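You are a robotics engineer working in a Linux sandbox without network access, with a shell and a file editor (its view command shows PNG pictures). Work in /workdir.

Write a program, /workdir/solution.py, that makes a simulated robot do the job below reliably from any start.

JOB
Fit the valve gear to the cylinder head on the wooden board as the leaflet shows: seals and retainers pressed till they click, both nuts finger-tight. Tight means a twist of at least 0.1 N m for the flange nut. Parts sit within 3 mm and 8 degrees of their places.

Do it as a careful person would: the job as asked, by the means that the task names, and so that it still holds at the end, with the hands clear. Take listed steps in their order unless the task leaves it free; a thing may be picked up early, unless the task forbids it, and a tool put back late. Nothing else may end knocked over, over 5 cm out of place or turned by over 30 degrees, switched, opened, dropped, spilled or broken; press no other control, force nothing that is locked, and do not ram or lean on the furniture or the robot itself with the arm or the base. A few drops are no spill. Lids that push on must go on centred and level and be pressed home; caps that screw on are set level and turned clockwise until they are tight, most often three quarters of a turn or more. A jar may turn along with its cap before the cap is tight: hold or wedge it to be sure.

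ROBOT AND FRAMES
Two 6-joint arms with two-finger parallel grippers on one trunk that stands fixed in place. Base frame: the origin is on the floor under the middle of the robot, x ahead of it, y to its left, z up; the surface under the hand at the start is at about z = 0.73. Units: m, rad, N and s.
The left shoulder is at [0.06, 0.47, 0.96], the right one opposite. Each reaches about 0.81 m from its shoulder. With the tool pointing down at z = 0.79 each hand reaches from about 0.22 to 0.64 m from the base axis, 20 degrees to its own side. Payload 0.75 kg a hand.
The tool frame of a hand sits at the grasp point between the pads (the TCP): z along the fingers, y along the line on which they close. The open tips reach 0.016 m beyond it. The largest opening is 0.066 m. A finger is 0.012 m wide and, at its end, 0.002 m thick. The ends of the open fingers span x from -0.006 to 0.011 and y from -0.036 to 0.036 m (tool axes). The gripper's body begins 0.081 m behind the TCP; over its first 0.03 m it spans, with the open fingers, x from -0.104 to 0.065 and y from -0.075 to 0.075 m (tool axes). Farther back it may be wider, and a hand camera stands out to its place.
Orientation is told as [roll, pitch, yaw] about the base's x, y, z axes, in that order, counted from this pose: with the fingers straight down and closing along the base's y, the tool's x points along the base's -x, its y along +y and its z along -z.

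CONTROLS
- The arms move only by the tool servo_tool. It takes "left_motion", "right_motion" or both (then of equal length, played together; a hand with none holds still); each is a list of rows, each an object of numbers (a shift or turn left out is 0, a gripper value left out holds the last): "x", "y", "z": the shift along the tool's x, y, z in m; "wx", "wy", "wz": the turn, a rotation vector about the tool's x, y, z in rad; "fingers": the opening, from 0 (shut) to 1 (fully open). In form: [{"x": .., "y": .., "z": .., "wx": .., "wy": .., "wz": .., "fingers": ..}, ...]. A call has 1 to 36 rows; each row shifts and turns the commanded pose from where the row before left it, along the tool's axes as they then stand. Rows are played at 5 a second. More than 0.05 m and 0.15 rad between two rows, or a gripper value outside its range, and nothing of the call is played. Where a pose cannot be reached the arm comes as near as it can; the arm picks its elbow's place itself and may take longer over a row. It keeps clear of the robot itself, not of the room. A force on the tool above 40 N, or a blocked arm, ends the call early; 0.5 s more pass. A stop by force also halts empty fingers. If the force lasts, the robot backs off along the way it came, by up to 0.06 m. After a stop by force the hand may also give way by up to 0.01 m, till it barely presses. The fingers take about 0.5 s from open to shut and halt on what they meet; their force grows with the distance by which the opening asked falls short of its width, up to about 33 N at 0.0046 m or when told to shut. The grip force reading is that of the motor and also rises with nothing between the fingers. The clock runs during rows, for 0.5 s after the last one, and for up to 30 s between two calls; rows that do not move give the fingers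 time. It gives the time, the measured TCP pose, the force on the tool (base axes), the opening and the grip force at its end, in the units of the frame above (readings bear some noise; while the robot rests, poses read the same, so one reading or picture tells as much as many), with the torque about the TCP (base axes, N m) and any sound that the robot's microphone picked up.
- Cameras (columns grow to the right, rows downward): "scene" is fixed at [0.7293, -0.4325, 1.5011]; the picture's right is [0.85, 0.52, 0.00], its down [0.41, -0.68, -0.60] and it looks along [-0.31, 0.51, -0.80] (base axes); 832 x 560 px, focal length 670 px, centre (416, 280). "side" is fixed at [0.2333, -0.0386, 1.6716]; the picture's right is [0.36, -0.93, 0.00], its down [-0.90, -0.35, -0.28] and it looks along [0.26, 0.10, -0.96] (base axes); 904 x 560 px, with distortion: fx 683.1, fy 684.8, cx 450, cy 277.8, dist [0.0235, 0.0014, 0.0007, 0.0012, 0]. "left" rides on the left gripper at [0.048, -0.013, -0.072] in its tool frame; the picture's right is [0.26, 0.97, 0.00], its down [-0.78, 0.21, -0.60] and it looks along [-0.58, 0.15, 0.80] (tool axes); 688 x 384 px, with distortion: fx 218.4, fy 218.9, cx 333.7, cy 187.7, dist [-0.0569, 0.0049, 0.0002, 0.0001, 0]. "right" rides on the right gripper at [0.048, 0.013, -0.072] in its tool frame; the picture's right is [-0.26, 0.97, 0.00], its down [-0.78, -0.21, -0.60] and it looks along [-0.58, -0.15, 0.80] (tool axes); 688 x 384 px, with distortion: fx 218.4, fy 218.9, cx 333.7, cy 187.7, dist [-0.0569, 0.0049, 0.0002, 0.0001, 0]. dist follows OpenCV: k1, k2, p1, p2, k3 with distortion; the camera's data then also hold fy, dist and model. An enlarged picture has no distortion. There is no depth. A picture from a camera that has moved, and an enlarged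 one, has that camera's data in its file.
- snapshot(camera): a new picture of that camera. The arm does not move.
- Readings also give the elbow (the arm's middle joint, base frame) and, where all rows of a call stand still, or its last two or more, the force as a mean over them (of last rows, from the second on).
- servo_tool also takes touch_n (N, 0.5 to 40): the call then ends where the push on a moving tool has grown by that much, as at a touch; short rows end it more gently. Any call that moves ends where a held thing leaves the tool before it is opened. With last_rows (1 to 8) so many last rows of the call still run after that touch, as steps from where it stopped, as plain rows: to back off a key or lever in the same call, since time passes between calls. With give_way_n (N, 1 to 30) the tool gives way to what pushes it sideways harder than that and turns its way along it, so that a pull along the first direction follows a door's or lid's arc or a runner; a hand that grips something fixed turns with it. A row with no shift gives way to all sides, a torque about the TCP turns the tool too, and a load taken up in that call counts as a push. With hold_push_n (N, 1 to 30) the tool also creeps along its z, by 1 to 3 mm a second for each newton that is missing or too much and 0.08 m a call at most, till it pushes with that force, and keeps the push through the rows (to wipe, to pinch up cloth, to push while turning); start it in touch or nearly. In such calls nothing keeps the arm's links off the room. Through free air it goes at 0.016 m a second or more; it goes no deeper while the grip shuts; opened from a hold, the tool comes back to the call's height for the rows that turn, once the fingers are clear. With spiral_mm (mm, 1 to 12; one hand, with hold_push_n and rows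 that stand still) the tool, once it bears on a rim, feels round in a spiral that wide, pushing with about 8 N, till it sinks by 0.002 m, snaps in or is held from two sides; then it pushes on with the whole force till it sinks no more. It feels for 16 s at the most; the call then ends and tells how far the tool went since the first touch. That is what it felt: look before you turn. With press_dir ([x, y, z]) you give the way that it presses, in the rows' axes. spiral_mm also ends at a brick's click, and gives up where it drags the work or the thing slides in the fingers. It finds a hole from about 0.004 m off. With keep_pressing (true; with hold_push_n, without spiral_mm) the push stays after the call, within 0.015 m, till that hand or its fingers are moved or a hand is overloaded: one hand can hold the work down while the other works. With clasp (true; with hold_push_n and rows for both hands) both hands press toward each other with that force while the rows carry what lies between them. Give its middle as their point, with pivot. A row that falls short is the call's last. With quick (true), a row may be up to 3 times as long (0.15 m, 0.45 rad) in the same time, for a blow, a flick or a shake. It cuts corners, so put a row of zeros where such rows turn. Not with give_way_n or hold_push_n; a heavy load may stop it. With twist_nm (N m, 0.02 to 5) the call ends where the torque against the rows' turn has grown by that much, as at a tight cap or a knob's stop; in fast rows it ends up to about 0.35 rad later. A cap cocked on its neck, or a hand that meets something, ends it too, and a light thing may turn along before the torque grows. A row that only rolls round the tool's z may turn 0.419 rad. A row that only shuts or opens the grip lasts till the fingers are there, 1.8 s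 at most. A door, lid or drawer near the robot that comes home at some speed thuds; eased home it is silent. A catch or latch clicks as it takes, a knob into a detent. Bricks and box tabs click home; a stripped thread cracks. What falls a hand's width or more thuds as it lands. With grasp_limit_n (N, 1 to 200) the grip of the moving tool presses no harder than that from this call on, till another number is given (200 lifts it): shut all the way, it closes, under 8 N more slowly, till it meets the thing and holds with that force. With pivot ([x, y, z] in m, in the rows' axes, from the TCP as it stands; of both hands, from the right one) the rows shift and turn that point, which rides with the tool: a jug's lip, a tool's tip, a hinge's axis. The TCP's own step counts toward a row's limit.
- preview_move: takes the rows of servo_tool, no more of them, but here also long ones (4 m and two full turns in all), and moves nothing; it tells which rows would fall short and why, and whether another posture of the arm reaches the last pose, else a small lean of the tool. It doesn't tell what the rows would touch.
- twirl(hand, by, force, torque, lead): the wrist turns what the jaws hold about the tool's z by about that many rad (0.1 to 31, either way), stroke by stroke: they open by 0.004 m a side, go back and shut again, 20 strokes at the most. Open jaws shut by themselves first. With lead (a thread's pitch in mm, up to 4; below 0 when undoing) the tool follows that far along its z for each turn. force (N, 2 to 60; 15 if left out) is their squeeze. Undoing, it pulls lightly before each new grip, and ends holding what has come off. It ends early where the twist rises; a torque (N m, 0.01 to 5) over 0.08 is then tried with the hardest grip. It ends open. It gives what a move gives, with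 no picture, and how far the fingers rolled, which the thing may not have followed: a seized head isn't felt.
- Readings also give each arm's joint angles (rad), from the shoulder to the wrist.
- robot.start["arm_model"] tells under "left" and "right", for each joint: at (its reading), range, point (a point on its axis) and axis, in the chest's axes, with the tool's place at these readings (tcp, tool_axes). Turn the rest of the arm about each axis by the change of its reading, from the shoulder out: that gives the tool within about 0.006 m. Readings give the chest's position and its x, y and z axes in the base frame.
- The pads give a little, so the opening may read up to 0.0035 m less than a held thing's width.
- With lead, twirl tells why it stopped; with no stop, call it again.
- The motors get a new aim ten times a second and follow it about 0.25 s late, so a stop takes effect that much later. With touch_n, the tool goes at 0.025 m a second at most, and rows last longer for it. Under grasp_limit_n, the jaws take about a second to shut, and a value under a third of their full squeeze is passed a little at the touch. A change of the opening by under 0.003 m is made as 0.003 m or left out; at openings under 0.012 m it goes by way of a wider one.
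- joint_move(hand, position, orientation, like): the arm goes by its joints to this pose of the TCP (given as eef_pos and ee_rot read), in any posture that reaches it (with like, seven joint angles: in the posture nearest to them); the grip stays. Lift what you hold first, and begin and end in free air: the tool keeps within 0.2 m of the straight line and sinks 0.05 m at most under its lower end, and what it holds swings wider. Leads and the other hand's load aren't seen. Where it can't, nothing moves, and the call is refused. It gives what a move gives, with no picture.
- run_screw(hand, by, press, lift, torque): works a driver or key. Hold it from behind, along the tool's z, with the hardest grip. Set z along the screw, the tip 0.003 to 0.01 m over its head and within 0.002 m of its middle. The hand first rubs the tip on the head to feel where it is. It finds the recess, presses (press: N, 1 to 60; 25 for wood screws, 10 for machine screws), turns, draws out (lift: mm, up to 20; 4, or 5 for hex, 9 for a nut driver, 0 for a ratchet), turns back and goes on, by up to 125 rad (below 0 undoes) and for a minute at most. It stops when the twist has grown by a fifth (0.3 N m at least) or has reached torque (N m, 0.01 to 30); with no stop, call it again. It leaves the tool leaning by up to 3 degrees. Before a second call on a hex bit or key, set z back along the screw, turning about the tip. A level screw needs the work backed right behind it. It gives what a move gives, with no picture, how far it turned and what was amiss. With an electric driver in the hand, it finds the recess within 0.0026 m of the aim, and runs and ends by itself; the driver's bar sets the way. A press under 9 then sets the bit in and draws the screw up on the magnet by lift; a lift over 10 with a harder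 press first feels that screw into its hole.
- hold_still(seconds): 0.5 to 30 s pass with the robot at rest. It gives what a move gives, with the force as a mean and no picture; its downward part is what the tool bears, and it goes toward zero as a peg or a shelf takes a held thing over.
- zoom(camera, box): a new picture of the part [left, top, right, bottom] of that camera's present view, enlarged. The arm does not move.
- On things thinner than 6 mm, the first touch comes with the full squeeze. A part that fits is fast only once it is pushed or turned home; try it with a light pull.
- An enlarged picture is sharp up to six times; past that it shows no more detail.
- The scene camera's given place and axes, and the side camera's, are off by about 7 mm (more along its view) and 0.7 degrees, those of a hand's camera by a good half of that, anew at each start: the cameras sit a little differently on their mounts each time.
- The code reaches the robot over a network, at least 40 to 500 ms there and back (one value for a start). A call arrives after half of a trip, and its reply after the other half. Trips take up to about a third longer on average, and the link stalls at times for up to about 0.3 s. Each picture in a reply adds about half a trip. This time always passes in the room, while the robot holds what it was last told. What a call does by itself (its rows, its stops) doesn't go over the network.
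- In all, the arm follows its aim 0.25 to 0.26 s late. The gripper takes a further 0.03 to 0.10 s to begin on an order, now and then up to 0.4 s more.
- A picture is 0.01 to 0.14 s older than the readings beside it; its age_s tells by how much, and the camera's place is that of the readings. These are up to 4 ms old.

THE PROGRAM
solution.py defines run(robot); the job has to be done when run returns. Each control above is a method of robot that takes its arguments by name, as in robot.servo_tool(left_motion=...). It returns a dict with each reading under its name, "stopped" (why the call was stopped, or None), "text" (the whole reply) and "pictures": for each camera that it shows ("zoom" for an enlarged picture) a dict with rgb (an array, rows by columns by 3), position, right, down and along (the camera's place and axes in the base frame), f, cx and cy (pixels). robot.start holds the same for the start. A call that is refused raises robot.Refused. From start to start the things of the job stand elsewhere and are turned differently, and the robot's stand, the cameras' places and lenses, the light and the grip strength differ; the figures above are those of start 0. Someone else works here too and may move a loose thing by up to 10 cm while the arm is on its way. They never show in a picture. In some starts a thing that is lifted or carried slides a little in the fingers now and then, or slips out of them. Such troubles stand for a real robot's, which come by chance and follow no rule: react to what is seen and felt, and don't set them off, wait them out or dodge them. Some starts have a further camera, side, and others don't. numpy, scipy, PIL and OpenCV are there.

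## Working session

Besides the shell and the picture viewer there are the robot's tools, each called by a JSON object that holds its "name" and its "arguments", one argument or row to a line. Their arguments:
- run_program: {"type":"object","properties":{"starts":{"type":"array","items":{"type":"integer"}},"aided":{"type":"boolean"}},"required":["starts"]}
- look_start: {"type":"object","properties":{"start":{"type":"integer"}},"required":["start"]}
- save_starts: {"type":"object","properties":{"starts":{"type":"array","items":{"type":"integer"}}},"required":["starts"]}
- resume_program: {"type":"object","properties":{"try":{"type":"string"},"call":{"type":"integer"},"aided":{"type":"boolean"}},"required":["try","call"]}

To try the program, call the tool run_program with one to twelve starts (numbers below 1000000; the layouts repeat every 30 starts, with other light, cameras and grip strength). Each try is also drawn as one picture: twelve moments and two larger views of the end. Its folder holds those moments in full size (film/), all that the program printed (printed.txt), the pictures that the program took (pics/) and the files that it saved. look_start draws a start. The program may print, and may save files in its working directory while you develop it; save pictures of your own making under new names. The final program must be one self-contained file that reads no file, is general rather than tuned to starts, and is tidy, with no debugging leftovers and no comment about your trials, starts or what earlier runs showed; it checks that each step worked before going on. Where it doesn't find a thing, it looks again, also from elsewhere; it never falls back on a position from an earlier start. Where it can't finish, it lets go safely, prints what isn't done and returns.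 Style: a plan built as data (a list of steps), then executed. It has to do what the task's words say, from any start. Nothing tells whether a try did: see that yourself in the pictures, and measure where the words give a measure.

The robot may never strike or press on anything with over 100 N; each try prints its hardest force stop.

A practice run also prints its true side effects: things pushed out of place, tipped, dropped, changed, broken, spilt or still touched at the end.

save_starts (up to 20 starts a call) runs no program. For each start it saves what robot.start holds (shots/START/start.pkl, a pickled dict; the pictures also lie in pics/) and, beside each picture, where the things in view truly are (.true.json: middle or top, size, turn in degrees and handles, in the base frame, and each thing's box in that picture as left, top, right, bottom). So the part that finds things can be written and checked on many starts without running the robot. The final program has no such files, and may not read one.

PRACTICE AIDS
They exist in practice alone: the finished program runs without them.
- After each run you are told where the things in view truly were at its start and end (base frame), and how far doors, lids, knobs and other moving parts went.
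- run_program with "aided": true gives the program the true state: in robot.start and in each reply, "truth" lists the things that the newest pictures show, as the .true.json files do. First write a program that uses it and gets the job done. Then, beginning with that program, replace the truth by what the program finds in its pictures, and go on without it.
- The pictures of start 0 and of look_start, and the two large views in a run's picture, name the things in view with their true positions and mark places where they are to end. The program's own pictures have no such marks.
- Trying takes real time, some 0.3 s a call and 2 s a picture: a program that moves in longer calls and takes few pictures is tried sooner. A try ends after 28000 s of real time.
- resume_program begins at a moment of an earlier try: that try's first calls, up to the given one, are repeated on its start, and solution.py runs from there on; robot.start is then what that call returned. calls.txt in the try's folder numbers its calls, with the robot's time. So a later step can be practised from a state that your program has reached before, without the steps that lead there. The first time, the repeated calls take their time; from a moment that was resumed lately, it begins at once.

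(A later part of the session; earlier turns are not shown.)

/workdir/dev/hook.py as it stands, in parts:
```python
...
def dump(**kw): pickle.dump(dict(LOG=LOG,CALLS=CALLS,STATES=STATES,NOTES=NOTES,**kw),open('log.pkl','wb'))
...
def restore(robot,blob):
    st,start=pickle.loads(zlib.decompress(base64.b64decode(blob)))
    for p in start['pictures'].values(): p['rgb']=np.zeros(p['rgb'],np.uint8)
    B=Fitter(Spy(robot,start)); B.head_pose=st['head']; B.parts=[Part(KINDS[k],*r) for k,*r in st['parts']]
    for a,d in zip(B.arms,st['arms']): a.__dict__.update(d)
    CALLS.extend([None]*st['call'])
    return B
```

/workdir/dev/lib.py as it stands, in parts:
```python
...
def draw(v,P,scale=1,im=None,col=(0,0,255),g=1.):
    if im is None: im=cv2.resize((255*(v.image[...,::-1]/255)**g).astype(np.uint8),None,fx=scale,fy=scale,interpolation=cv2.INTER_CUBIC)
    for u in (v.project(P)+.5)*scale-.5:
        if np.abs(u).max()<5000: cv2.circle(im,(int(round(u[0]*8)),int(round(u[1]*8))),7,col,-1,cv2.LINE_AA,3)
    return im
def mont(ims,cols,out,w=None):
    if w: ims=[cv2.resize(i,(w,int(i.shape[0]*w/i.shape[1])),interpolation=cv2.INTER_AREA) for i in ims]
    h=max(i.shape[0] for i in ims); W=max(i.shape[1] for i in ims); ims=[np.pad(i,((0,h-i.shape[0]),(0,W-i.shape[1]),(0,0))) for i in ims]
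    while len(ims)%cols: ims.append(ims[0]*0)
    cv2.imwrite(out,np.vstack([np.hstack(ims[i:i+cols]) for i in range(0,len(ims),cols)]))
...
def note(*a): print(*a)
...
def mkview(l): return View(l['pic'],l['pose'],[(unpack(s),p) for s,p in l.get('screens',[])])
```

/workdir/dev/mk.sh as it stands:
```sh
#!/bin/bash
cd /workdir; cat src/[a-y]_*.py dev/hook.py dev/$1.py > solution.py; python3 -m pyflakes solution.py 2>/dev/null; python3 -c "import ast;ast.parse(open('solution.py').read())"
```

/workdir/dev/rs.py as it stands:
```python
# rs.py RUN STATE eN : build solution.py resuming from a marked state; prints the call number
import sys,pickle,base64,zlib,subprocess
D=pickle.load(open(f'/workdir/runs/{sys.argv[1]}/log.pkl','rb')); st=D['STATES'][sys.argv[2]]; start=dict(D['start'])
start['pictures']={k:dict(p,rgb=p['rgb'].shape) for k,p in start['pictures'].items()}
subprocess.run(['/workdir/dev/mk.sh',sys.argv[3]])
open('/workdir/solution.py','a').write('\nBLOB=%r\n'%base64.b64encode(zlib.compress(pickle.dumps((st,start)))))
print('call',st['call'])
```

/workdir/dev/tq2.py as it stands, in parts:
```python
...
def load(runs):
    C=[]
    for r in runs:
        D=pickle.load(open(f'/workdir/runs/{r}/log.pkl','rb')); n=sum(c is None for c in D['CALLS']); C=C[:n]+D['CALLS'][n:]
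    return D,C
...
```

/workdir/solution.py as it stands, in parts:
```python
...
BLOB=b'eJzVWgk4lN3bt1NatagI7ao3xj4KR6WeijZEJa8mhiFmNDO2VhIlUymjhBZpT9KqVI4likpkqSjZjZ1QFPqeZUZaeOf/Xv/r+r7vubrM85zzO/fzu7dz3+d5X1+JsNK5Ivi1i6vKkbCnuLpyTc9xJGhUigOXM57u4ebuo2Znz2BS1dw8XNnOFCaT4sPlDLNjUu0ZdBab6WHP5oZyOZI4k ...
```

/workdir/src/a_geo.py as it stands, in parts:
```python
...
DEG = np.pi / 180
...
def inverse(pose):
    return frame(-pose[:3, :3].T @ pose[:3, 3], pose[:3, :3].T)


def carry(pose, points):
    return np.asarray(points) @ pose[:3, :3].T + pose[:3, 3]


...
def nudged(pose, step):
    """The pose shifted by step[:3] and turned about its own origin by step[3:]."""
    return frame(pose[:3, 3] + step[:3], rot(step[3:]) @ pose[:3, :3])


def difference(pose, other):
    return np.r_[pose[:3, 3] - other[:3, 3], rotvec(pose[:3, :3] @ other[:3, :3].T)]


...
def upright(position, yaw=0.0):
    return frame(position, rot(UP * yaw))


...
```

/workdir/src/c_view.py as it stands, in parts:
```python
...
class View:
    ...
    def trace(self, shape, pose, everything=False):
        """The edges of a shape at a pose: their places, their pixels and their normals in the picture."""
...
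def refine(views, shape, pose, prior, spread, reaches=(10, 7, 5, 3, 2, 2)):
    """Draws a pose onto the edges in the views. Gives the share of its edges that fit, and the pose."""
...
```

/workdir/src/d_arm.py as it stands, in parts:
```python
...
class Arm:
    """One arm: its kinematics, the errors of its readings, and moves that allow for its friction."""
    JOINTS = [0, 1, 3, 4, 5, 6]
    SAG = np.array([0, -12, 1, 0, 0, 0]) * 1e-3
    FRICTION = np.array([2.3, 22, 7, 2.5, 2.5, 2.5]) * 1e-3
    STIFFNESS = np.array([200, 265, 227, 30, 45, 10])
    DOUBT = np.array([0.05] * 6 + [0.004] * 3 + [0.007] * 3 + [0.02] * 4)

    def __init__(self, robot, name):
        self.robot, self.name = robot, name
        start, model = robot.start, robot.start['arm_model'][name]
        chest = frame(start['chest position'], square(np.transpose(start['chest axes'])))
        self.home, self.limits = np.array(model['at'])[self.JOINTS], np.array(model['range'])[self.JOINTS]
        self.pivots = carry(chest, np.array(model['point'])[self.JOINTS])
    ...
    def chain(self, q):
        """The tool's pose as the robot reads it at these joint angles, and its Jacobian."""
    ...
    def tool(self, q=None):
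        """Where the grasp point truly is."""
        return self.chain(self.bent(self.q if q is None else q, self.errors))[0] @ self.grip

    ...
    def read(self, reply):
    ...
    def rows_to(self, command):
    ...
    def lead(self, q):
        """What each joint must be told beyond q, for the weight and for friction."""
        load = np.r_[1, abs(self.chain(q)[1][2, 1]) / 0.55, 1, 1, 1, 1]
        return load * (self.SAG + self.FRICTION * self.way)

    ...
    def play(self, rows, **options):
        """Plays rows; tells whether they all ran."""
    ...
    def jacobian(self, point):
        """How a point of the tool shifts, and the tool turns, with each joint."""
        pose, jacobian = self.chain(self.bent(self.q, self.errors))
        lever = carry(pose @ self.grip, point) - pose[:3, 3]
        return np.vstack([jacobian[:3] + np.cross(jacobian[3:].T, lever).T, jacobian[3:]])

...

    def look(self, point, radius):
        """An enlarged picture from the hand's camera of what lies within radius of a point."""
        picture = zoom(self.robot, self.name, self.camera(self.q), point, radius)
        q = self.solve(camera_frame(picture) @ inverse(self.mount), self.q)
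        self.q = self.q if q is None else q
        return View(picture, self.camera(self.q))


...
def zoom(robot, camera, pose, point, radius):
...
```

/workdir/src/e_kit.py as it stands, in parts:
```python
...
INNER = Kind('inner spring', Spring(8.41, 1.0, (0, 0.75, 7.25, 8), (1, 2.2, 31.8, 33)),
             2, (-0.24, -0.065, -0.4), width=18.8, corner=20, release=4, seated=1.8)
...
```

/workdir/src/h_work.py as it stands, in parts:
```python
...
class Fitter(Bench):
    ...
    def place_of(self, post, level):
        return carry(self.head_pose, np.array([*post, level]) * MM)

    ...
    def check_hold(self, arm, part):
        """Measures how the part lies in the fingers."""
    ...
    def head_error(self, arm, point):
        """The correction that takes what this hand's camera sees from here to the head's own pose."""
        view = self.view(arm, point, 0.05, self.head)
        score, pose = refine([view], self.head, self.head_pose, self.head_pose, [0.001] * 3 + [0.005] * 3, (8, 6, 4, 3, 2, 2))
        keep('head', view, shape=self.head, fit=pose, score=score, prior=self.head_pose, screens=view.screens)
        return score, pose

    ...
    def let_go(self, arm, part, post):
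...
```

{"name": "resume_program", "arguments": {
  "try": "014_start12",
  "call": 162
}}

```text
start 12: the program crashed; ended at 422 s after 85 calls; force stops 0; side effects: none; picture: runs/018_start12/film.png
truly, at the start (base frame, m): spring seat middle [0.479, 0.127, 0.752], turned -90.0 degrees; inner valve spring middle [0.536, 0.127, 0.759], turned -90.0 degrees; outer valve spring middle [0.536, 0.18, 0.759], turned -90.0 degrees; spring seat middle [0.479, -0.097, 0.752], turned -90.0 degrees; inner valve spring middle [0.536, -0.097, 0.759], turned -90.0 degrees; outer valve spring middle [0.536, -0.15, 0.759], turned -90.0 degrees; rocker carrier middle [0.595, -0.168, 0.751], turned -90.0 degrees; stem seal middle [0.479, 0.175, 0.748], turned -90.0 degrees; spring retainer middle [0.597, 0.123, 0.748], turned -90.0 degrees; flange nut middle [0.479, 0.22, 0.748], turned -90.0 degrees; stem seal middle [0.479, -0.145, 0.748], turned -90.0 degrees; spring retainer middle [0.597, -0.093, 0.748], turned -90.0 degrees; flange nut middle [0.479, -0.19, 0.748], turned -90.0 degrees; lapped cylinder head middle [0.54, 0.016, 0.806], turned -90.0 degrees; parts board middle [0.539, 0.015, 0.742], turned -90.0 degrees; float bowl middle [0.482, -0.27, 0.752], turned -90.0 degrees
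truly, at the end (base frame, m): spring seat middle [0.566, 0.015, 0.8], turned -47.0 degrees; inner valve spring middle [0.537, 0.127, 0.759], turned -90.0 degrees; outer valve spring middle [0.537, 0.18, 0.759], turned -90.0 degrees; spring seat middle [0.518, 0.015, 0.8], turned -131.0 degrees; inner valve spring middle [0.537, -0.097, 0.759], turned -90.0 degrees; outer valve spring middle [0.537, -0.15, 0.759], turned -90.0 degrees; rocker carrier middle [0.596, -0.168, 0.751], turned -90.0 degrees; stem seal middle [0.567, 0.015, 0.815], turned -50.0 degrees; spring retainer middle [0.598, 0.123, 0.748], turned -90.0 degrees; flange nut middle [0.48, 0.22, 0.748], turned -90.0 degrees; stem seal middle [0.519, 0.017, 0.842], turned -86.0 degrees; spring retainer middle [0.598, -0.093, 0.748], turned -90.0 degrees; flange nut middle [0.48, -0.19, 0.748], turned -90.0 degrees; lapped cylinder head middle [0.544, 0.016, 0.806], turned -90.0 degrees; parts board middle [0.54, 0.015, 0.742], turned -90.0 degrees; leaflet middle [0.743, 0.006, 0.863], turned -89.0 degrees
 -1.71, 12.06] t: 410.0|left_eef_pos: [0.3027, 0.3605, 0.9991]|left_ee_rot: [0.03, -0.187, -0.426]|left_contact_force: [1.0, 0.2, -0.4]|left_mean force: [1.92, -0.96, -0.37]|left_ft_torque: [0.0, -0.01, -0.03]|left_ ... : [0.2531, -0.2592, 1.0679]|right joints allow a turn about the tool's z of: [2.793, -3.142]|chest position: [-0.0002, 0.0, 0.96]|chest axes: [[1.0, 0.0, 0.0002], [0.0, 1.0, 0.0], [-0.0002, 0.0, 1.0]]
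 239 push 16 [-19.2   3.9  39.8] [1.5, 0.9, 17.6] [4.44, 3.89, 18.23] t: 412.7|left_eef_pos: [0.3026, 0.3605, 0.9991]|left_ee_rot: [0.03, -0.187, -0.426]|left_contact_force: [1.8, -0.8, -1.2]|left_mean force: [1.55, -0.75, -0.35]|left_ft_torque: [-0.01, 0.03, -0.03]|lef ... -0.2592, 1.0679]|right joints allow a turn about the tool's z of: [2.793, -3.142]|chest position: [-0.0003, -0.0001, 0.96]|chest axes: [[1.0, 0.0, 0.0004], [0.0, 1.0, 0.0001], [-0.0004, -0.0001, 1.0]]
 240 push 24 [-18.2   4.2  39.3] [-1.8, -2.0, 25.3] [1.65, 0.64, 25.57] t: 415.3|left_eef_pos: [0.3024, 0.3604, 0.9991]|left_ee_rot: [0.03, -0.187, -0.426]|left_contact_force: [1.9, -0.2, 0.0]|left_mean force: [1.68, -0.73, -0.47]|left_ft_torque: [-0.01, 0.03, -0.01]|left ... , -0.259, 1.069]|right joints allow a turn about the tool's z of: [2.793, -3.142]|chest position: [-0.0007, -0.0002, 0.96]|chest axes: [[1.0, 0.0, 0.0007], [0.0, 1.0, 0.0003], [-0.0007, -0.0003, 1.0]]
 241 hold 0.46 0.0113 [ 7.4 -0.  21.2] [ 0.1 -0.  -0.   0.4 19.2  3. ]
 245 seated 0.41 [-23.   -1.3   0.6] head 0.33 [ 0.1 -0.3 -0.   0.4  2.4 -1.1]
Traceback (most recent call last):
  File "solution.py", line 1247, in run
    arm.move(arm.line(arm.tool(B.aloft(arm,arm.tool(arm.aim))))); B.park(arm)
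                                                                  ~~~~~~^^^^^
  File "solution.py", line 820, in park
    arm.move(arm.swing(arm.joints_for(frame(place, leaning(heading, 10 * DEG)))))
    ~~~~~~~~^^^^^^^^^^^^^^^^^^^^^^^^^^^^^^^^^^^^^^^^^^^^^^^^^^^^^^^^^^^^^^^^^^^^^
  File "solution.py", line 678, in move
    self.settle()
    ~~~~~~~~~~~^^
  File "solution.py", line 669, in settle
    self.aim = self.solve(self.command, self.q) - self.lead(self.q)
               ~~~~~~~~~~~~~~~~~~~~~~~~~~~~~~~~~^~~~~~~~~~~~~~~~~~~
TypeError: unsupported operand type(s) for -: 'NoneType' and 'float'
```

```bash
cd /workdir; cut -c1-110 runs/018_start12/printed.txt | head -50; python3 - <<'E'
import pickle
D=pickle.load(open('/workdir/runs/018_start12/log.pkl','rb'))
for i,c in enumerate(D['CALLS']):
    if c and 'hold_push_n' in c[1]:
        print(i,[l for l in c[2]['text'].split('\n') if not l.startswith(('left_','right_','chest'))], list(c[2].keys())[-5:]); 
E
```

```text
 162 MARK stem seal24.0
 162 choose stem seal (24.0, 0.0) [(3.0, 'l', 30, 309), (3.2, 'l', 35, 309), (3.5, 'r', 35, 51)]
 164 see 0.62 [-0.4  0.3  0.2  0.   1.9 -0.2]
 164   hover [2.7 3.  9.7]
 165   hover [-0.8  0.4 -0.8]
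 166   hover [0.  0.1 0. ]
 166   at [ 0.1  0.1  0.   3.7  5.1 -4.3]
 167 see 0.62 [-0.1  0.1  0.1  0.1  1.9 -0.2]
 171   at [ 0.2 -1.  -0.2 -0.3  3.4 -2.1]
 172 shut 0.0113 33.5 [ 9.5 -0.9 19.2]
 173 hold 0.54 0.0113 [ 9.6  0.2 19.2] [  0.1   1.1   0.  -18.2 -19.8  -6.1]
 175 hold 0.57 0.0113 [ 9.5  0.2 19.4] [-0.1 -0.   0.2  1.7 -3.9 -2.1]
 177 hold 0.52 0.0113 [ 9.5  0.2 19.4] [ 0.1 -0.   0.   1.5  3.2  1.6]
 178 head 0.66 [0.3 0.1 0.1]
 178   hover [-1.7  1.  -5.6]
 179   hover [2.  0.4 3.5]
 180   hover [0.1 0.6 1.1]
 190 down 0 True [23.5 -0.  24. ] lag 1.7
 191 hold 0.5 0.0113 [ 9.5  0.1 19.3] [-0.  -0.  -0.1 -0.3 -5.8  3.3]
 192 foot 0.66 [24.  -0.5 23.3]
 198 touch False [24.2 -0.  10.8]
 198 MARK touch24.0
 199 push 8 [24.8 -0.5 10.6] [8.4, -6.3, 14.3] [0.14, 1.06, 12.17] t: 341.4|left_eef_pos: [0.5616, 0.0118, 0.8
 200 push 16 [25.9 -1.1 10.6] [-10.3, 10.0, 18.1] [-4.33, 4.92, 17.01] t: 344.1|left_eef_pos: [0.5625, 0.0113,
 201 push 24 [29.1 -5.3  6.6] [-11.9, 11.9, 25.0] [-9.13, 9.3, 22.64] t: 346.7|left_eef_pos: [0.5652, 0.0073, 
 202 hold 0.31 0.0113 [ 8.6  0.1 18.3] [ -0.9  -0.1  -1.1  14.9  30.2 -12.1]
 206 seated 0.39 [24.3  0.2 13.1] head 0.19 [ 0.3 -0.   0.1  2.7 -0.8 -0.2]
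 208 MARK stem seal-24.0
 208 choose stem seal (-24.0, 0.0) [(2.6, 'r', 25, 39), (2.6, 'r', 30, 39), (3.0, 'r', 35, 39)]
 210 see 0.64 [ 0.2 -1.9 -0.   0.4 -1.3  0.2]
 210   hover [-3.7 -3.7  9.7]
 211   hover [-0.2  0.8 -0.3]
 211   at [-0.2  0.9 -0.3 -7.6  3.   2.3]
 212 see 0.59 [-0.3 -0.   0.1  0.4 -1.  -0.1]
 216   at [ 0.3 -0.9  0.5 -7.8  2.3  0. ]
 217 shut 0.0113 33.1 [ 8.7  0.9 20.4]
 218 hold 0.48 0.0113 [ 7.5  0.1 20.8] [-1.2 -0.9  0.4  7.6 -9.6  9.2]
 220 hold 0.51 0.0113 [ 7.2  0.  21.2] [ -0.3  -0.    0.3   5.8 -10.5   3.5]
 222 hold 0.47 0.0113 [ 7.2 -0.1 21.3] [-0.  -0.1  0.1  8.9 -6.2  2.4]
 223 head 0.25 [ 0.8 -0.  -1.7]
 223   hover [-1.5 -3.1 -2.3]
 224   hover [-0.6 -0.2 -1.1]
 225   hover [ 1.1  0.9 11.8]
 226   hover [-0.  -0.2 -1.7]
 232 down 0 False [-21.5   2.   41.3] lag 12.2
 233 down 0.001 False [-20.8   2.2  41.1] lag 12.0
 234 down 0.002 False [-20.4   2.4  41.1] lag 12.0
 235 down 0.003 False [-20.    2.5  41.3] lag 12.2
 236 hold 0.46 0.0113 [ 7.3 -0.  21.2] [ 0.1  0.  -0.   0.4 13.8  8.2]
 237 foot 0.36 [-19.1   2.7  39.7]
198 ['t: 341.4', "left joints allow a turn about the tool's z of: [2.793, -3.142]"] ['right_joint angles', 'right_elbow', "left joints allow a turn about the tool's z of", 'chest position', 'chest axes']
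199 ['t: 344.1', "left joints allow a turn about the tool's z of: [2.793, -3.142]"] ['right_joint angles', 'right_elbow', "left joints allow a turn about the tool's z of", 'chest position', 'chest axes']
200 ['t: 346.7', "left joints allow a turn about the tool's z of: [2.793, -3.142]"] ['right_joint angles', 'right_elbow', "left joints allow a turn about the tool's z of", 'chest position', 'chest axes']
237 ['t: 410.0', "right joints allow a turn about the tool's z of: [2.793, -3.142]"] ['right_joint angles', 'right_elbow', "right joints allow a turn about the tool's z of", 'chest position', 'chest axes']
238 ['t: 412.7', "right joints allow a turn about the tool's z of: [2.793, -3.142]"] ['right_joint angles', 'right_elbow', "right joints allow a turn about the tool's z of", 'chest position', 'chest axes']
239 ['t: 415.3', "right joints allow a turn about the tool's z of: [2.793, -3.142]"] ['right_joint angles', 'right_elbow', "right joints allow a turn about the tool's z of", 'chest position', 'chest axes']
```

```bash
cd /workdir; cat dev/tr.py; cat dev/lib.py | head -30; python3 dev/tr.py 018_start12 186 202 left q
```

```text
# trace of true tool pose over calls: tr.py RUN first last [arm]
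from lib import *
class R: pass
D=pickle.load(open(f'/workdir/runs/{sys.argv[1]}/log.pkl','rb')); rb=R(); rb.start=D['start']; h=sys.argv[4] if len(sys.argv)>4 else 'left'
a=Arm(rb,h); st=list(D['STATES'].values())[0] if D['STATES'] else D['state']; a.__dict__.update(st['arms'][h=='right']); H=st['head']
np.set_printoptions(precision=1)
for i in range(int(sys.argv[2])-1,min(int(sys.argv[3]),len(D['CALLS']))):
    if D['CALLS'][i] is None: continue
    n,kw,r=D['CALLS'][i]
    if h+'_motion' not in kw: print(i+1,n); continue
    a.read(r); rows=kw[h+'_motion']; T=a.tool(); s=np.array([[x.get(k,0) for k in('x','y','z','wx','wy','wz')] for x in rows]).sum(0).reshape(2,3)@T[:3,:3].T
    print(i+1,f"t={r['t']:.1f}",len(rows),'cmd',s.ravel()*1e3,'corner',(carry(T,Fingers.CORNER*MM)-H[:3,3])*1e3,'F',np.array(r[h+'_contact_force']),'M',r[h+'_ft_torque'],f'w={a.width*1e3:.1f}',r['stopped'] or '',{k:v for k,v in kw.items() if 'motion' not in k} or '', ('q',a.q*100) if len(sys.argv)>5 else '')
import glob,pickle,time,json,sys,os
exec(''.join(open(f).read() for f in sorted(glob.glob('/workdir/src/[a-z]_*.py'))))
np.set_printoptions(precision=4,suppress=True,linewidth=200)
def draw(v,P,scale=1,im=None,col=(0,0,255),g=1.):
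    if im is None: im=cv2.resize((255*(v.image[...,::-1]/255)**g).astype(np.uint8),None,fx=scale,fy=scale,interpolation=cv2.INTER_CUBIC)
    for u in (v.project(P)+.5)*scale-.5:
        if np.abs(u).max()<5000: cv2.circle(im,(int(round(u[0]*8)),int(round(u[1]*8))),7,col,-1,cv2.LINE_AA,3)
    return im
def mont(ims,cols,out,w=None):
    if w: ims=[cv2.resize(i,(w,int(i.shape[0]*w/i.shape[1])),interpolation=cv2.INTER_AREA) for i in ims]
    h=max(i.shape[0] for i in ims); W=max(i.shape[1] for i in ims); ims=[np.pad(i,((0,h-i.shape[0]),(0,W-i.shape[1]),(0,0))) for i in ims]
    while len(ims)%cols: ims.append(ims[0]*0)
    cv2.imwrite(out,np.vstack([np.hstack(ims[i:i+cols]) for i in range(0,len(ims),cols)]))
def label(im,t): cv2.putText(im,str(t),(3,16),0,.55,(0,255,255),1,cv2.LINE_AA); return im
def note(*a): print(*a)
def keep(*a,**k): pass
def unpack(x): return Fingers(x[1]) if x[0]=='F' else Head() if x[0]=='H' else KINDS[x[1]].shape
def mkview(l): return View(l['pic'],l['pose'],[(unpack(s),p) for s,p in l.get('screens',[])])
186 t=329.5 1 cmd [-0.1 -0.1 -3.2 -0.   0.  -0.3] corner [23.6  0.5 35.8] F [0.3 1.1 5.1] M [0.2, 0.12, -0.01] w=11.3   ('q', array([ 72.3, 101.8,  68.6,   7.2,  94.6, -18.2]))
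187 t=330.4 1 cmd [-0.1 -0.1 -3.4 -0.   0.  -0.3] corner [23.7  0.6 33.3] F [ 1.2 -0.1  4.9] M [0.25, 0.2, -0.01] w=11.3   ('q', array([ 72.3, 102.3,  68.6,   7.3,  94.4, -18.8]))
188 t=331.3 1 cmd [-0.1 -0.  -2.1 -0.   0.  -0.2] corner [23.6  0.6 31.6] F [ 3.2 -1.9  5.8] M [0.21, 0.25, -0.01] w=11.3   ('q', array([ 72.2, 102.5,  68.7,   7.4,  94.1, -18.8]))
189 t=332.1 1 cmd [-0.1 -0.1 -2.6 -0.   0.  -0.2] corner [23.6  0.3 29.9] F [ 4.4 -3.   5.9] M [0.24, 0.25, 0.0] w=11.3   ('q', array([ 72.3, 102.7,  68.9,   7.4,  93.7, -18.8]))
190 t=333.0 1 cmd [-0.  -0.  -1.5 -0.   0.  -0.1] corner [23.6  0.4 28. ] F [ 5.  -3.4  5.9] M [0.24, 0.27, -0.01] w=11.3   ('q', array([ 72.3, 102.9,  69. ,   7.5,  93.4, -19. ]))
191 zoom
192 zoom
193 t=334.4 1 cmd [-0.1 -0.1 -3.  -0.   0.  -0.3] corner [23.4  0.6 24. ] F [ 4.8 -3.5  5.2] M [0.23, 0.19, 0.0] w=11.3   ('q', array([ 72.2, 103.3,  69.6,   7.7,  92.5, -19. ]))
194 t=335.3 1 cmd [-0.1 -0.1 -3.  -0.   0.  -0.2] corner [23.4  0.8 19.9] F [ 5.4 -3.5  5.4] M [0.25, 0.21, -0.01] w=11.3   ('q', array([ 72.2, 103.7,  70.2,   7.7,  91.6, -19. ]))
195 t=336.2 1 cmd [-0.1 -0.1 -2.8 -0.   0.  -0.2] corner [23.6  0.5 18. ] F [ 6.  -3.9  5.4] M [0.24, 0.25, -0.03] w=11.3   ('q', array([ 72.3, 103.9,  70.5,   7.7,  90.9, -19.2]))
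196 t=337.0 1 cmd [-0.1 -0.1 -3.1 -0.   0.  -0.2] corner [23.7  0.5 14.9] F [ 5.  -4.   6.3] M [0.21, 0.29, 0.01] w=11.3   ('q', array([ 72.3, 104.4,  70.6,   7.7,  90.3, -19.2]))
197 t=337.9 1 cmd [-0.1 -0.1 -3.  -0.   0.  -0.2] corner [24.   0.4 14.7] F [ 4.8 -3.1  9.9] M [0.3, 0.3, -0.02] w=11.3   ('q', array([ 72.3, 104.4,  70.7,   7.7,  90.1, -19.3]))
198 t=338.7 1 cmd [-0.1 -0.1 -2.9 -0.   0.  -0.2] corner [24.2  0.4 14.6] F [ 1.  -0.1 11.8] M [0.32, 0.33, 0.06] w=11.3   ('q', array([ 72.2, 104.4,  70.8,   7.7,  89.9, -19.4]))
199 t=341.4 10 cmd [0. 0. 0. 0. 0. 0.] corner [24.8 -0.2 14.4] F [ 8.4 -6.3 14.3] M [0.37, 0.37, -0.04] w=11.3  {'hold_push_n': 8, 'press_dir': [0.4610076131738213, -0.01036667132010387, 0.8873356257479587]} ('q', array([ 72.2, 104.4,  71. ,   7.9,  89.2, -19.5]))
200 t=344.1 10 cmd [0. 0. 0. 0. 0. 0.] corner [25.8 -0.7 14.4] F [-10.3  10.   18.1] M [0.46, 0.48, 0.0] w=11.3  {'hold_push_n': 16, 'press_dir': [0.4610076131738213, -0.01036667132010387, 0.8873356257479587]} ('q', array([ 72.2, 104.4,  71.2,   8. ,  88.3, -19.7]))
201 t=346.7 10 cmd [0. 0. 0. 0. 0. 0.] corner [29.  -4.8 10.4] F [-11.9  11.9  25. ] M [0.42, 0.48, -0.01] w=11.3  {'hold_push_n': 24, 'press_dir': [0.4610076131738213, -0.01036667132010387, 0.8873356257479587]} ('q', array([ 72.3, 105.3,  71.7,   8.6,  84.3, -19.7]))
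202 zoom
```

```bash
cd /workdir; cat dev/sh.py; python3 dev/sh.py 018_start12 191,192,202,205,206,223 3 500; ls start0/pics shots | head -20; ls v
```

```text
# sh.py RUN calls(comma / a-b) cols width [crop] [raw]
from lib import *
D=pickle.load(open(f'/workdir/runs/{sys.argv[1]}/log.pkl','rb')); want=[]
for s in sys.argv[2].split(','):
    want+=[s] if not s[0].isdigit() else range(int(s.split('-')[0]),int(s.split('-')[-1])+1)
ims=[]; crop=int(sys.argv[5]) if len(sys.argv)>5 else 688
for l in D['LOG']:
    if l['call'] in want or l['tag'].split()[-1] in want:
        v=mkview(l); P=v.trace(unpack(l['shape']),l['fit'])[0] if 'fit' in l and len(sys.argv)<7 else np.zeros((0,3))
        im=draw(v,P,1,g=.6); w=im.shape[1]; im=im[:,w//2-crop//2:w//2+crop//2].copy()
        ims.append(label(im,f"{l['call']} {l['tag'][-6:]} {l.get('score',0):.2f}"))
mont(ims,int(sys.argv[3]),'/workdir/v/a.png',int(sys.argv[4]))
shots:
0
1
10
11
12
13
14
15
16
17
18
19
2
20
21
22
23
24
25
L25.png
L26.png
L27.png
L28.png
L29.png
L30.png
L31.png
L32.png
L52.png
L53.png
L54.png
L55.png
L56.png
L57.png
L58.png
a.png
b.png
m1.png
m2.png
o0.png
o1.png
o2.png
o3.png
o4.png
o5.png
o6.png
o7.png
o8.png
o9.png
p0.png
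p1.png
p2.png
p3.png
p4.png
q0.png
q1.png
q2.png
q3.png
q4.png
q5.png
q6.png
q7.png
```

View /workdir/v/a.png

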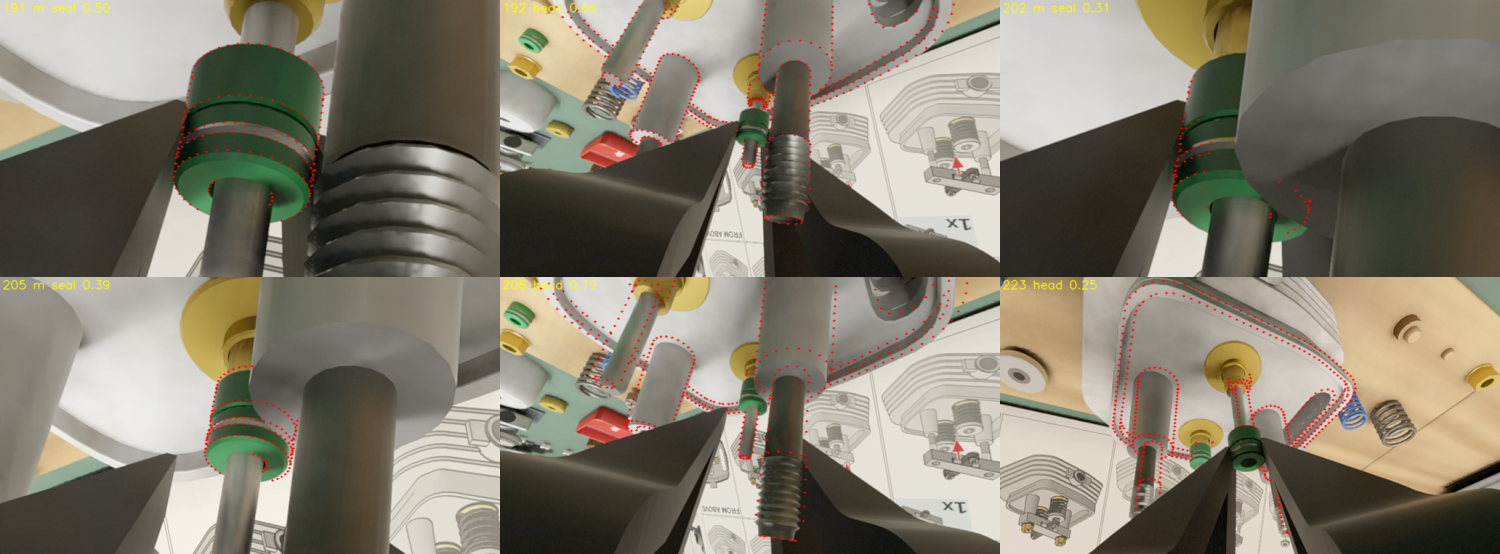

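```bash
cd /workdir; cat > dev/tq3.py <<'E'
# joint torques over calls: tq3.py RUN first last arm
from lib import *
class R: pass
D=pickle.load(open(f'/workdir/runs/{sys.argv[1]}/log.pkl','rb')); rb=R(); rb.start=D['start']; h=sys.argv[4]
a=Arm(rb,h); st=list(D['STATES'].values())[0]; a.__dict__.update(st['arms'][h=='right']); H=st['head']
np.set_printoptions(precision=2)
for i in range(int(sys.argv[2])-1,int(sys.argv[3])):
    if D['CALLS'][i] is None: continue
    n,kw,r=D['CALLS'][i]
    if h+'_motion' not in kw: continue
    a.read(r); J=a.chain(a.q)[1]; print(i+1,'tau',J.T@np.r_[r[h+'_contact_force'],r[h+'_ft_torque']],'q',np.round(a.q*1e3))
Jp=a.jacobian(np.array([.009,0,.019])); print(Jp[:3])
E
python3 dev/tq3.py 018_start12 176 201 left; python3 dev/tq3.py 018_start12 226 240 right
```

```text
176 tau [ 0.06 -3.33 -3.19  0.09 -1.71 -0.02] q [ 723. 1017.  641.   68. 1010. -180.]
179 tau [-0.31 -3.96 -3.2   0.01 -1.46  0.01] q [ 720. 1019.  612.   70. 1022. -183.]
180 tau [-0.63 -3.1  -2.53 -0.09 -1.1  -0.02] q [ 721. 1005.  648.   72.  998. -182.]
181 tau [-0.17 -3.31 -2.63 -0.02 -1.1  -0.06] q [ 722. 1007.  654.   72.  990. -182.]
182 tau [-0.38 -4.07 -3.26 -0.07 -1.41 -0.06] q [ 722. 1009.  663.   72.  979. -182.]
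183 tau [-0.6  -3.57 -2.89 -0.15 -1.25 -0.06] q [ 722. 1014.  666.   72.  971. -182.]
184 tau [-0.74 -3.61 -3.15 -0.15 -1.51 -0.02] q [ 723. 1014.  674.   72.  964. -182.]
185 tau [-0.69 -3.51 -2.76 -0.17 -1.12 -0.05] q [ 723. 1017.  679.   72.  956. -182.]
186 tau [-0.68 -3.18 -1.67 -0.18 -0.18 -0.03] q [ 723. 1018.  686.   72.  946. -182.]
187 tau [-0.49 -3.12 -1.81 -0.11 -0.32 -0.02] q [ 723. 1023.  686.   73.  944. -188.]
188 tau [-0.5  -4.02 -2.74 -0.03 -0.87  0.01] q [ 722. 1025.  687.   74.  941. -188.]
189 tau [-0.51 -4.26 -3.12 -0.04 -1.14  0.01] q [ 723. 1027.  689.   74.  937. -188.]
190 tau [-0.57 -4.34 -3.26 -0.04 -1.25  0.01] q [ 723. 1029.  690.   75.  934. -190.]
193 tau [-0.44 -3.95 -3.05 -0.06 -1.24 -0.  ] q [ 722. 1033.  696.   77.  925. -190.]
194 tau [-0.71 -4.13 -3.22 -0.12 -1.31 -0.01] q [ 722. 1037.  702.   77.  916. -190.]
195 tau [-0.76 -4.21 -3.37 -0.1  -1.42 -0.01] q [ 723. 1039.  705.   77.  909. -192.]
196 tau [-0.29 -4.75 -3.56  0.08 -1.36  0.05] q [ 723. 1044.  706.   77.  903. -192.]
197 tau [-0.62 -7.03 -4.73 -0.03 -1.51 -0.  ] q [ 723. 1044.  707.   77.  901. -193.]
198 tau [-0.47 -7.66 -4.32  0.04 -0.8   0.07] q [ 722. 1044.  708.   77.  899. -194.]
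199 tau [ -0.65 -10.56  -7.46   0.03  -2.68  -0.02] q [ 722. 1044.  710.   79.  892. -195.]
200 tau [-0.3  -9.78 -3.12  0.05  1.43  0.03] q [ 722. 1044.  712.   80.  883. -197.]
201 tau [ -0.5  -14.23  -5.35   0.11   1.01   0.03] q [ 723. 1053.  717.   86.  843. -197.]
[[-0.46 -0.12 -0.19 -0.11 -0.16 -0.01]
 [-0.51  0.1   0.16 -0.13  0.11 -0.01]
 [-0.   -0.69 -0.4   0.02 -0.1   0.  ]]
226 tau [ 0.9  -2.31 -3.17  0.12 -2.32 -0.03] q [ 832. 1017.  609.  -63. 1123.  162.]
227 tau [-0.25 -2.73 -2.03 -0.03 -0.75  0.04] q [ 831. 1026.  606.  -61. 1122.  161.]
228 tau [-0.07 -7.36 -4.81 -0.09 -1.43  0.01] q [ 831. 1027.  612.  -63. 1109.  161.]
229 tau [  0.63 -11.6   -8.53   0.01  -3.42   0.03] q [ 831. 1024.  621.  -63. 1098.  161.]
230 tau [-0.13 -9.1  -5.57 -0.1  -1.35  0.06] q [ 831. 1023.  623.  -63. 1094.  161.]
231 tau [  0.34 -13.36  -8.83  -0.09  -2.8    0.03] q [ 831. 1020.  631.  -63. 1084.  161.]
232 tau [ -0.13 -11.03  -6.27  -0.15  -1.08   0.04] q [ 831. 1020.  632.  -65. 1080.  161.]
233 tau [ -0.64 -12.47  -7.8   -0.4   -2.08  -0.02] q [ 830. 1016.  641.  -65. 1069.  162.]
234 tau [  0.16 -13.58  -9.45  -0.17  -3.38   0.01] q [ 830. 1017.  639.  -65. 1068.  163.]
235 tau [ -0.81 -13.22  -9.36  -0.39  -3.47   0.04] q [ 830. 1016.  642.  -66. 1065.  166.]
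238 tau [-0.25 -8.65 -5.52 -0.23 -1.6  -0.  ] q [ 831. 1016.  642.  -66. 1065.  166.]
239 tau [ -0.31 -11.5   -6.65  -0.29  -1.34  -0.02] q [ 831. 1015.  644.  -68. 1061.  166.]
240 tau [ -0.06 -15.96  -8.43  -0.26  -0.95  -0.01] q [ 831. 1009.  660.  -70. 1042.  166.]
[[-0.49 -0.08 -0.16 -0.14 -0.13 -0.  ]
 [ 0.46 -0.09 -0.17  0.13 -0.15  0.01]
 [ 0.   -0.67 -0.38 -0.01 -0.09  0.  ]]
```

```bash
cd /workdir; python3 - <<'E'
s=open('src/d_arm.py').read()
s=s.replace("STIFFNESS = np.array([200, 265, 227, 30, 45, 10])","STIFFNESS = np.array([200, 265, 227, 60, 80, 60])")
s=s.replace('''    def look(self''','''    def press(self, force, point):
        """Bears straight down with a point of the tool, each joint taking its share."""
        self.aim, self.way = self.q, np.array([0, 1, 0, 0, 0, 0])
        target = self.chain(self.q + self.lead(self.q) - force * self.jacobian(point)[2] / self.STIFFNESS)[0]
        middle = nudged(self.command, difference(target, self.command) / 2)
        return self.play(self.rows_to(middle) + self.rows_to(target) + [{'x': 0.0}] * 2)

    def look(self''')
open('src/d_arm.py','w').write(s)
E
cat > dev/e13.py <<'E'
def tru(B,names):
    r=B.robot.zoom(camera='scene',box=[380,220,560,400])
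    return [(t['name'][-6:],np.round(np.array(t['middle'])*1e3,1).tolist()) for t in r['truth'] if any(n in t['name'] for n in names) and abs(t['middle'][1]-.015)<.06]
def extra(r): return [l for l in r['text'].split('\n') if not l.startswith(('left','right','chest','t:','truth'))]
def run(robot):
    B=restore(robot,BLOB); arm=B.arms[0]; arm.read(robot.start)
    part=[p for p in B.parts if p.held is not None][0]; foot=part.held[:3,3]; head=B.head_pose
    try:
        note(tru(B,['seal','head']))
        for F in (6,10,14,18,22,26,30,34):
            ok=arm.press(F,foot); r=arm.reply
            note('push',F,carry(inverse(head)@arm.tool(),foot)*1e3,r.get('left_mean force'),np.round(arm.q*1e3),extra(r))
            note('   ',tru(B,['seal','head']))
            if not ok or 'click' in r['text']: break
        B.check_hold(arm,part); note(B.head_error(arm,B.place_of((24,0),30))[0])
        arm.press(0,foot); note('rel',carry(inverse(head)@arm.tool(),foot)*1e3,tru(B,['seal','head']))
        B.let_go(arm,part,(24.,0.)); note(tru(B,['seal','head']))
    finally: dump(start=B.robot.start)
E
python3 dev/rs.py 018_start12 'touch24.0' e13; head -c 600 shots/0/pics/*scene*.true.json
```

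```text
call 198
{"time_s": 0.0, "things": [{"name": "spring seat", "centre": [0.479, 0.127, 0.752], "size": [0.028, 0.026, 0.005], "yaw": -90.0, "tilt": 0, "foot_top_z": [0.75, 0.755], "box": [462, 247, 481, 261]}, {"name": "inner valve spring", "centre": [0.536, 0.127, 0.759], "size": [0.019, 0.018, 0.034], "yaw": -90.0, "tilt": 0, "foot_top_z": [0.742, 0.776], "box": [500, 255, 515, 277]}, {"name": "outer valve spring", "centre": [0.536, 0.18, 0.759], "size": [0.027, 0.026, 0.034], "yaw": -90.0, "tilt": 0, "foot_top_z": [0.742, 0.776], "box": [514, 229, 535, 257]}, {"name": "spring seat", "centre": [0.479, 
```

{"name": "resume_program", "arguments": {
  "try": "018_start12",
  "call": 198,
  "aided": true
}}

```text
start 12: the program crashed; ended at 339 s after 1 calls; force stops 0; side effects: gear seal0 is still touched; picture: runs/019_start12/film.png
truly, at the start (base frame, m): spring seat middle [0.479, 0.127, 0.752], turned -90.0 degrees; inner valve spring middle [0.536, 0.127, 0.759], turned -90.0 degrees; outer valve spring middle [0.536, 0.18, 0.759], turned -90.0 degrees; spring seat middle [0.479, -0.097, 0.752], turned -90.0 degrees; inner valve spring middle [0.536, -0.097, 0.759], turned -90.0 degrees; outer valve spring middle [0.536, -0.15, 0.759], turned -90.0 degrees; rocker carrier middle [0.595, -0.168, 0.751], turned -90.0 degrees; stem seal middle [0.479, 0.175, 0.748], turned -90.0 degrees; spring retainer middle [0.597, 0.123, 0.748], turned -90.0 degrees; flange nut middle [0.479, 0.22, 0.748], turned -90.0 degrees; stem seal middle [0.479, -0.145, 0.748], turned -90.0 degrees; spring retainer middle [0.597, -0.093, 0.748], turned -90.0 degrees; flange nut middle [0.479, -0.19, 0.748], turned -90.0 degrees; lapped cylinder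 head middle [0.54, 0.016, 0.806], turned -90.0 degrees; parts board middle [0.539, 0.015, 0.742], turned -90.0 degrees; float bowl middle [0.482, -0.27, 0.752], turned -90.0 degrees
truly, at the end (base frame, m): spring seat middle [0.563, 0.015, 0.8], turned -46.0 degrees; inner valve spring middle [0.536, 0.127, 0.759], turned -90.0 degrees; outer valve spring middle [0.536, 0.18, 0.759], turned -90.0 degrees; spring seat middle [0.515, 0.015, 0.8], turned -131.0 degrees; inner valve spring middle [0.536, -0.097, 0.759], turned -90.0 degrees; outer valve spring middle [0.536, -0.15, 0.759], turned -90.0 degrees; rocker carrier middle [0.595, -0.168, 0.751], turned -90.0 degrees; stem seal middle [0.563, 0.015, 0.815], turned -43.0 degrees; spring retainer middle [0.597, 0.123, 0.748], turned -90.0 degrees; flange nut middle [0.479, 0.22, 0.748], turned -90.0 degrees; stem seal middle [0.479, -0.145, 0.748], turned -90.0 degrees; spring retainer middle [0.597, -0.093, 0.748], turned -90.0 degrees; flange nut middle [0.479, -0.19, 0.748], turned -90.0 degrees; lapped cylinder head middle [0.54, 0.016, 0.806], turned -90.0 degrees; parts board middle [0.539, 0.015, 0.742], turned -90.0 degrees; leaflet middle [0.743, 0.006, 0.863], turned -89.0 degrees
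Traceback (most recent call last):
  File "solution.py", line 1240, in run
    note(tru(B,['seal','head']))
         ~~~^^^^^^^^^^^^^^^^^^^
  File "solution.py", line 1234, in tru
    return [(t['name'][-6:],np.round(np.array(t['middle'])*1e3,1).tolist()) for t in r['truth'] if any(n in t['name'] for n in names) and abs(t['middle'][1]-.015)<.06]
                                                                                                                                              ~^^^^^^^^^^
KeyError: 'middle'
```

```bash
cd /workdir; sed -i "s/t\['middle'\]/t['centre']/g" dev/e13.py; python3 dev/rs.py 018_start12 'touch24.0' e13
```

```text
call 198
```

{"name": "resume_program", "arguments": {
  "try": "018_start12",
  "call": 198,
  "aided": true
}}

```text
start 12: the program ran to its end; ended at 357 s after 22 calls; force stops 1, the hardest at 40 N; side effects: none; picture: runs/020_start12/film.png
truly, at the start (base frame, m): spring seat middle [0.479, 0.127, 0.752], turned -90.0 degrees; inner valve spring middle [0.536, 0.127, 0.759], turned -90.0 degrees; outer valve spring middle [0.536, 0.18, 0.759], turned -90.0 degrees; spring seat middle [0.479, -0.097, 0.752], turned -90.0 degrees; inner valve spring middle [0.536, -0.097, 0.759], turned -90.0 degrees; outer valve spring middle [0.536, -0.15, 0.759], turned -90.0 degrees; rocker carrier middle [0.595, -0.168, 0.751], turned -90.0 degrees; stem seal middle [0.479, 0.175, 0.748], turned -90.0 degrees; spring retainer middle [0.597, 0.123, 0.748], turned -90.0 degrees; flange nut middle [0.479, 0.22, 0.748], turned -90.0 degrees; stem seal middle [0.479, -0.145, 0.748], turned -90.0 degrees; spring retainer middle [0.597, -0.093, 0.748], turned -90.0 degrees; flange nut middle [0.479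, -0.19, 0.748], turned -90.0 degrees; lapped cylinder head middle [0.54, 0.016, 0.806], turned -90.0 degrees; parts board middle [0.539, 0.015, 0.742], turned -90.0 degrees; float bowl middle [0.482, -0.27, 0.752], turned -90.0 degrees
truly, at the end (base frame, m): spring seat middle [0.563, 0.015, 0.8], turned -46.0 degrees; inner valve spring middle [0.536, 0.127, 0.759], turned -90.0 degrees; outer valve spring middle [0.536, 0.18, 0.759], turned -90.0 degrees; spring seat middle [0.515, 0.015, 0.8], turned -131.0 degrees; inner valve spring middle [0.536, -0.097, 0.759], turned -90.0 degrees; outer valve spring middle [0.536, -0.15, 0.759], turned -90.0 degrees; rocker carrier middle [0.595, -0.168, 0.751], turned -90.0 degrees; stem seal middle [0.563, 0.015, 0.814], turned -47.0 degrees; spring retainer middle [0.597, 0.123, 0.748], turned -90.0 degrees; flange nut middle [0.479, 0.22, 0.748], turned -90.0 degrees; stem seal middle [0.479, -0.145, 0.748], turned -90.0 degrees; spring retainer middle [0.597, -0.093, 0.748], turned -90.0 degrees; flange nut middle [0.479, -0.19, 0.748], turned -90.0 degrees; lapped cylinder head middle [0.54, 0.016, 0.806], turned -90.0 degrees; parts board middle [0.539, 0.015, 0.742], turned -90.0 degrees; leaflet middle [0.743, 0.006, 0.863], turned -89.0 degrees
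 199 [('m seal', [563.0, 15.0, 815.0]), ('r head', [540.0, 16.0, 806.0])]
 200 push 6 [24.6  0.2 10.6] [-1.54, 1.71, 12.09] [ 723. 1043.  711.   75.  896. -192.] []
 201     [('m seal', [563.0, 15.0, 815.0]), ('r head', [540.0, 16.0, 806.0])]
 202 push 10 [24.6  0.2 10.5] [10.7, -8.93, 16.34] [ 723. 1042.  712.   75.  895. -188.] []
 203     [('m seal', [563.0, 15.0, 815.0]), ('r head', [541.0, 16.0, 806.0])]
 204 push 14 [24.5  0.5 10.4] [-2.11, 2.25, 17.71] [ 723. 1042.  712.   73.  896. -187.] []
 205     [('m seal', [563.0, 15.0, 815.0]), ('r head', [541.0, 16.0, 806.0])]
 206 push 18 [24.4  0.7  9.7] [14.12, -11.92, 20.03] [ 725. 1042.  714.   67.  894. -180.] ['heard: snap']
 207     [('m seal', [563.0, 15.0, 814.0]), ('r head', [540.0, 16.0, 806.0])]
 208 push 22 [24.3  0.8  9.4] [15.7, -13.2, 24.6] [ 725. 1042.  714.   66.  894. -175.] []
 209     [('m seal', [563.0, 15.0, 814.0]), ('r head', [540.0, 16.0, 806.0])]
 210 STOP stopped in row 3 (left hand): the force on the tool passed its limit at 40 N (the readings are from after the stop); the commanded pose is now the measured one
 210 push 26 [24.   1.2  7.5] None [ 725. 1042.  721.   63.  888. -166.] ['stops so far: 1, the hardest at 40 N', 'stopped in row 3 (left hand): the force on the tool passed its limit at 40 N (the readings are from after the stop); the commanded pose is now the measured one']
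 211     [('m seal', [563.0, 15.0, 814.0]), ('r head', [540.0, 16.0, 806.0])]
 212 hold 0.51 0.0113 [ 7.6  0.  18.1] [ -1.9  -0.1  -1.3   7.9 -14.6  -1.7]
 213 0.6032231405581263
 215 rel [23.7  1.1  7.6] [('m seal', [563.0, 15.0, 814.0]), ('r head', [540.0, 16.0, 806.0])]
 219 seated 0.66 [24.1 -0.1 10.2] head 0.66 [ 0.2 -0.1  0.1  0.5 -0.4 -0.1]
 220 [('m seal', [563.0, 15.0, 814.0]), ('r head', [540.0, 16.0, 806.0])]
```

```bash
cd /workdir; python3 dev/sh.py 015_start12 spring 3 600; grep -n "inner" -A6 runs/015_start12/printed.txt | cut -c1-150 | head -20
```

```text
62: 270 MARK inner spring24.0
63: 270 choose inner spring (24.0, 0.0) [(2.7, 'l', 30, 309), (3.0, 'l', 35, 303), (3.5, 'l', 40, 303)]
64- 272 see 0.59 [  -0.5    0.4    0.8   -0.2    0.4 1440.2]
65- 278   at [-0.7  0.3 -0.1 -3.4 -1.9 -1.4]
66- 279 see 0.31 [-0.8  1.7 -0.4 -0.5  0.1 11.3]
67-Traceback (most recent call last):
68-  File "<frozen runpy>", line 203, in _run_module_as_main
69-  File "<frozen runpy>", line 88, in _run_code
--
80:<run_path>.Trouble: the inner spring is not where it was seen
```

View /workdir/v/a.png

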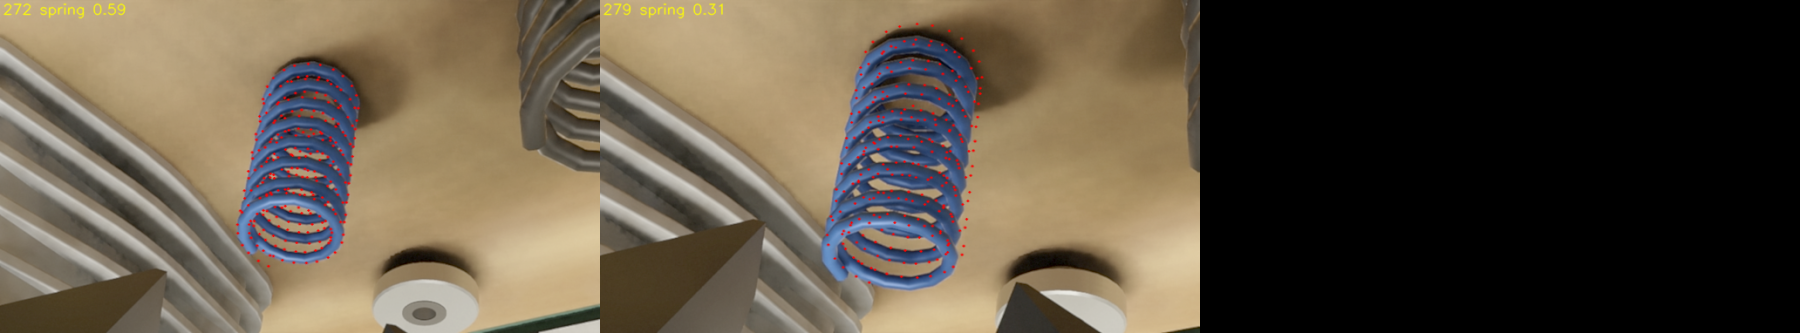

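```bash
cd /workdir; cat > dev/t26.py <<'E'
from lib import *
np.set_printoptions(precision=2)
D=pickle.load(open('/workdir/runs/015_start12/log.pkl','rb')); L=[l for l in D['LOG'] if l['tag']=='inner spring']
ims=[]
for l in L:
    v=mkview(l); sh=INNER.shape; res=[]; t=time.time()
    p0=L[0]['fit']
    for yaw in np.arange(0,360,15):
        g=p0@upright([0,0,0],yaw*DEG)
        s,p=refine([v],sh,g,g,[.004,.004,.0007,.005,.005,.2],(7,5,3,2,2)); res.append((s,yaw,p))
    res.sort(key=lambda r:-r[0]); print(time.time()-t)
    for s,y,p in res[:6]: print(round(s,2),y,difference(p,p0)*[1e3,1e3,1e3,57,57,57])
    ims.append(draw(v,v.trace(sh,res[0][2])[0],2,g=.7)[:,300:1100])
mont(ims,2,'/workdir/v/a.png')
E
python3 dev/t26.py
```

```text
0.2760884761810303
0.62 315 [ -0.15   0.14  -0.34   0.07   0.02 -43.84]
0.62 330 [ -0.18   0.17  -0.14   0.05   0.01 -30.29]
0.61 345 [ -0.11   0.13  -0.03   0.05  -0.05 -15.47]
0.6 0 [-0.15  0.13  0.16 -0.    0.01 -1.47]
0.59 300 [ -0.24   0.22  -0.43  -0.01  -0.   -60.57]
0.57 15 [-0.04  0.1   0.24  0.03  0.   12.05]
0.2779057025909424
0.6 330 [ -0.23   0.51  -0.1    0.04  -0.01 -27.74]
0.58 315 [ -0.17   0.44  -0.37   0.06   0.02 -44.64]
0.57 345 [ -0.14   0.4   -0.04  -0.02   0.04 -15.97]
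0.56 0 [-0.17  0.45  0.21  0.03 -0.    1.49]
0.53 15 [-0.13  0.41  0.3   0.08  0.06 12.63]
0.53 30 [-0.08  0.36  0.45  0.09  0.02 29.44]
```

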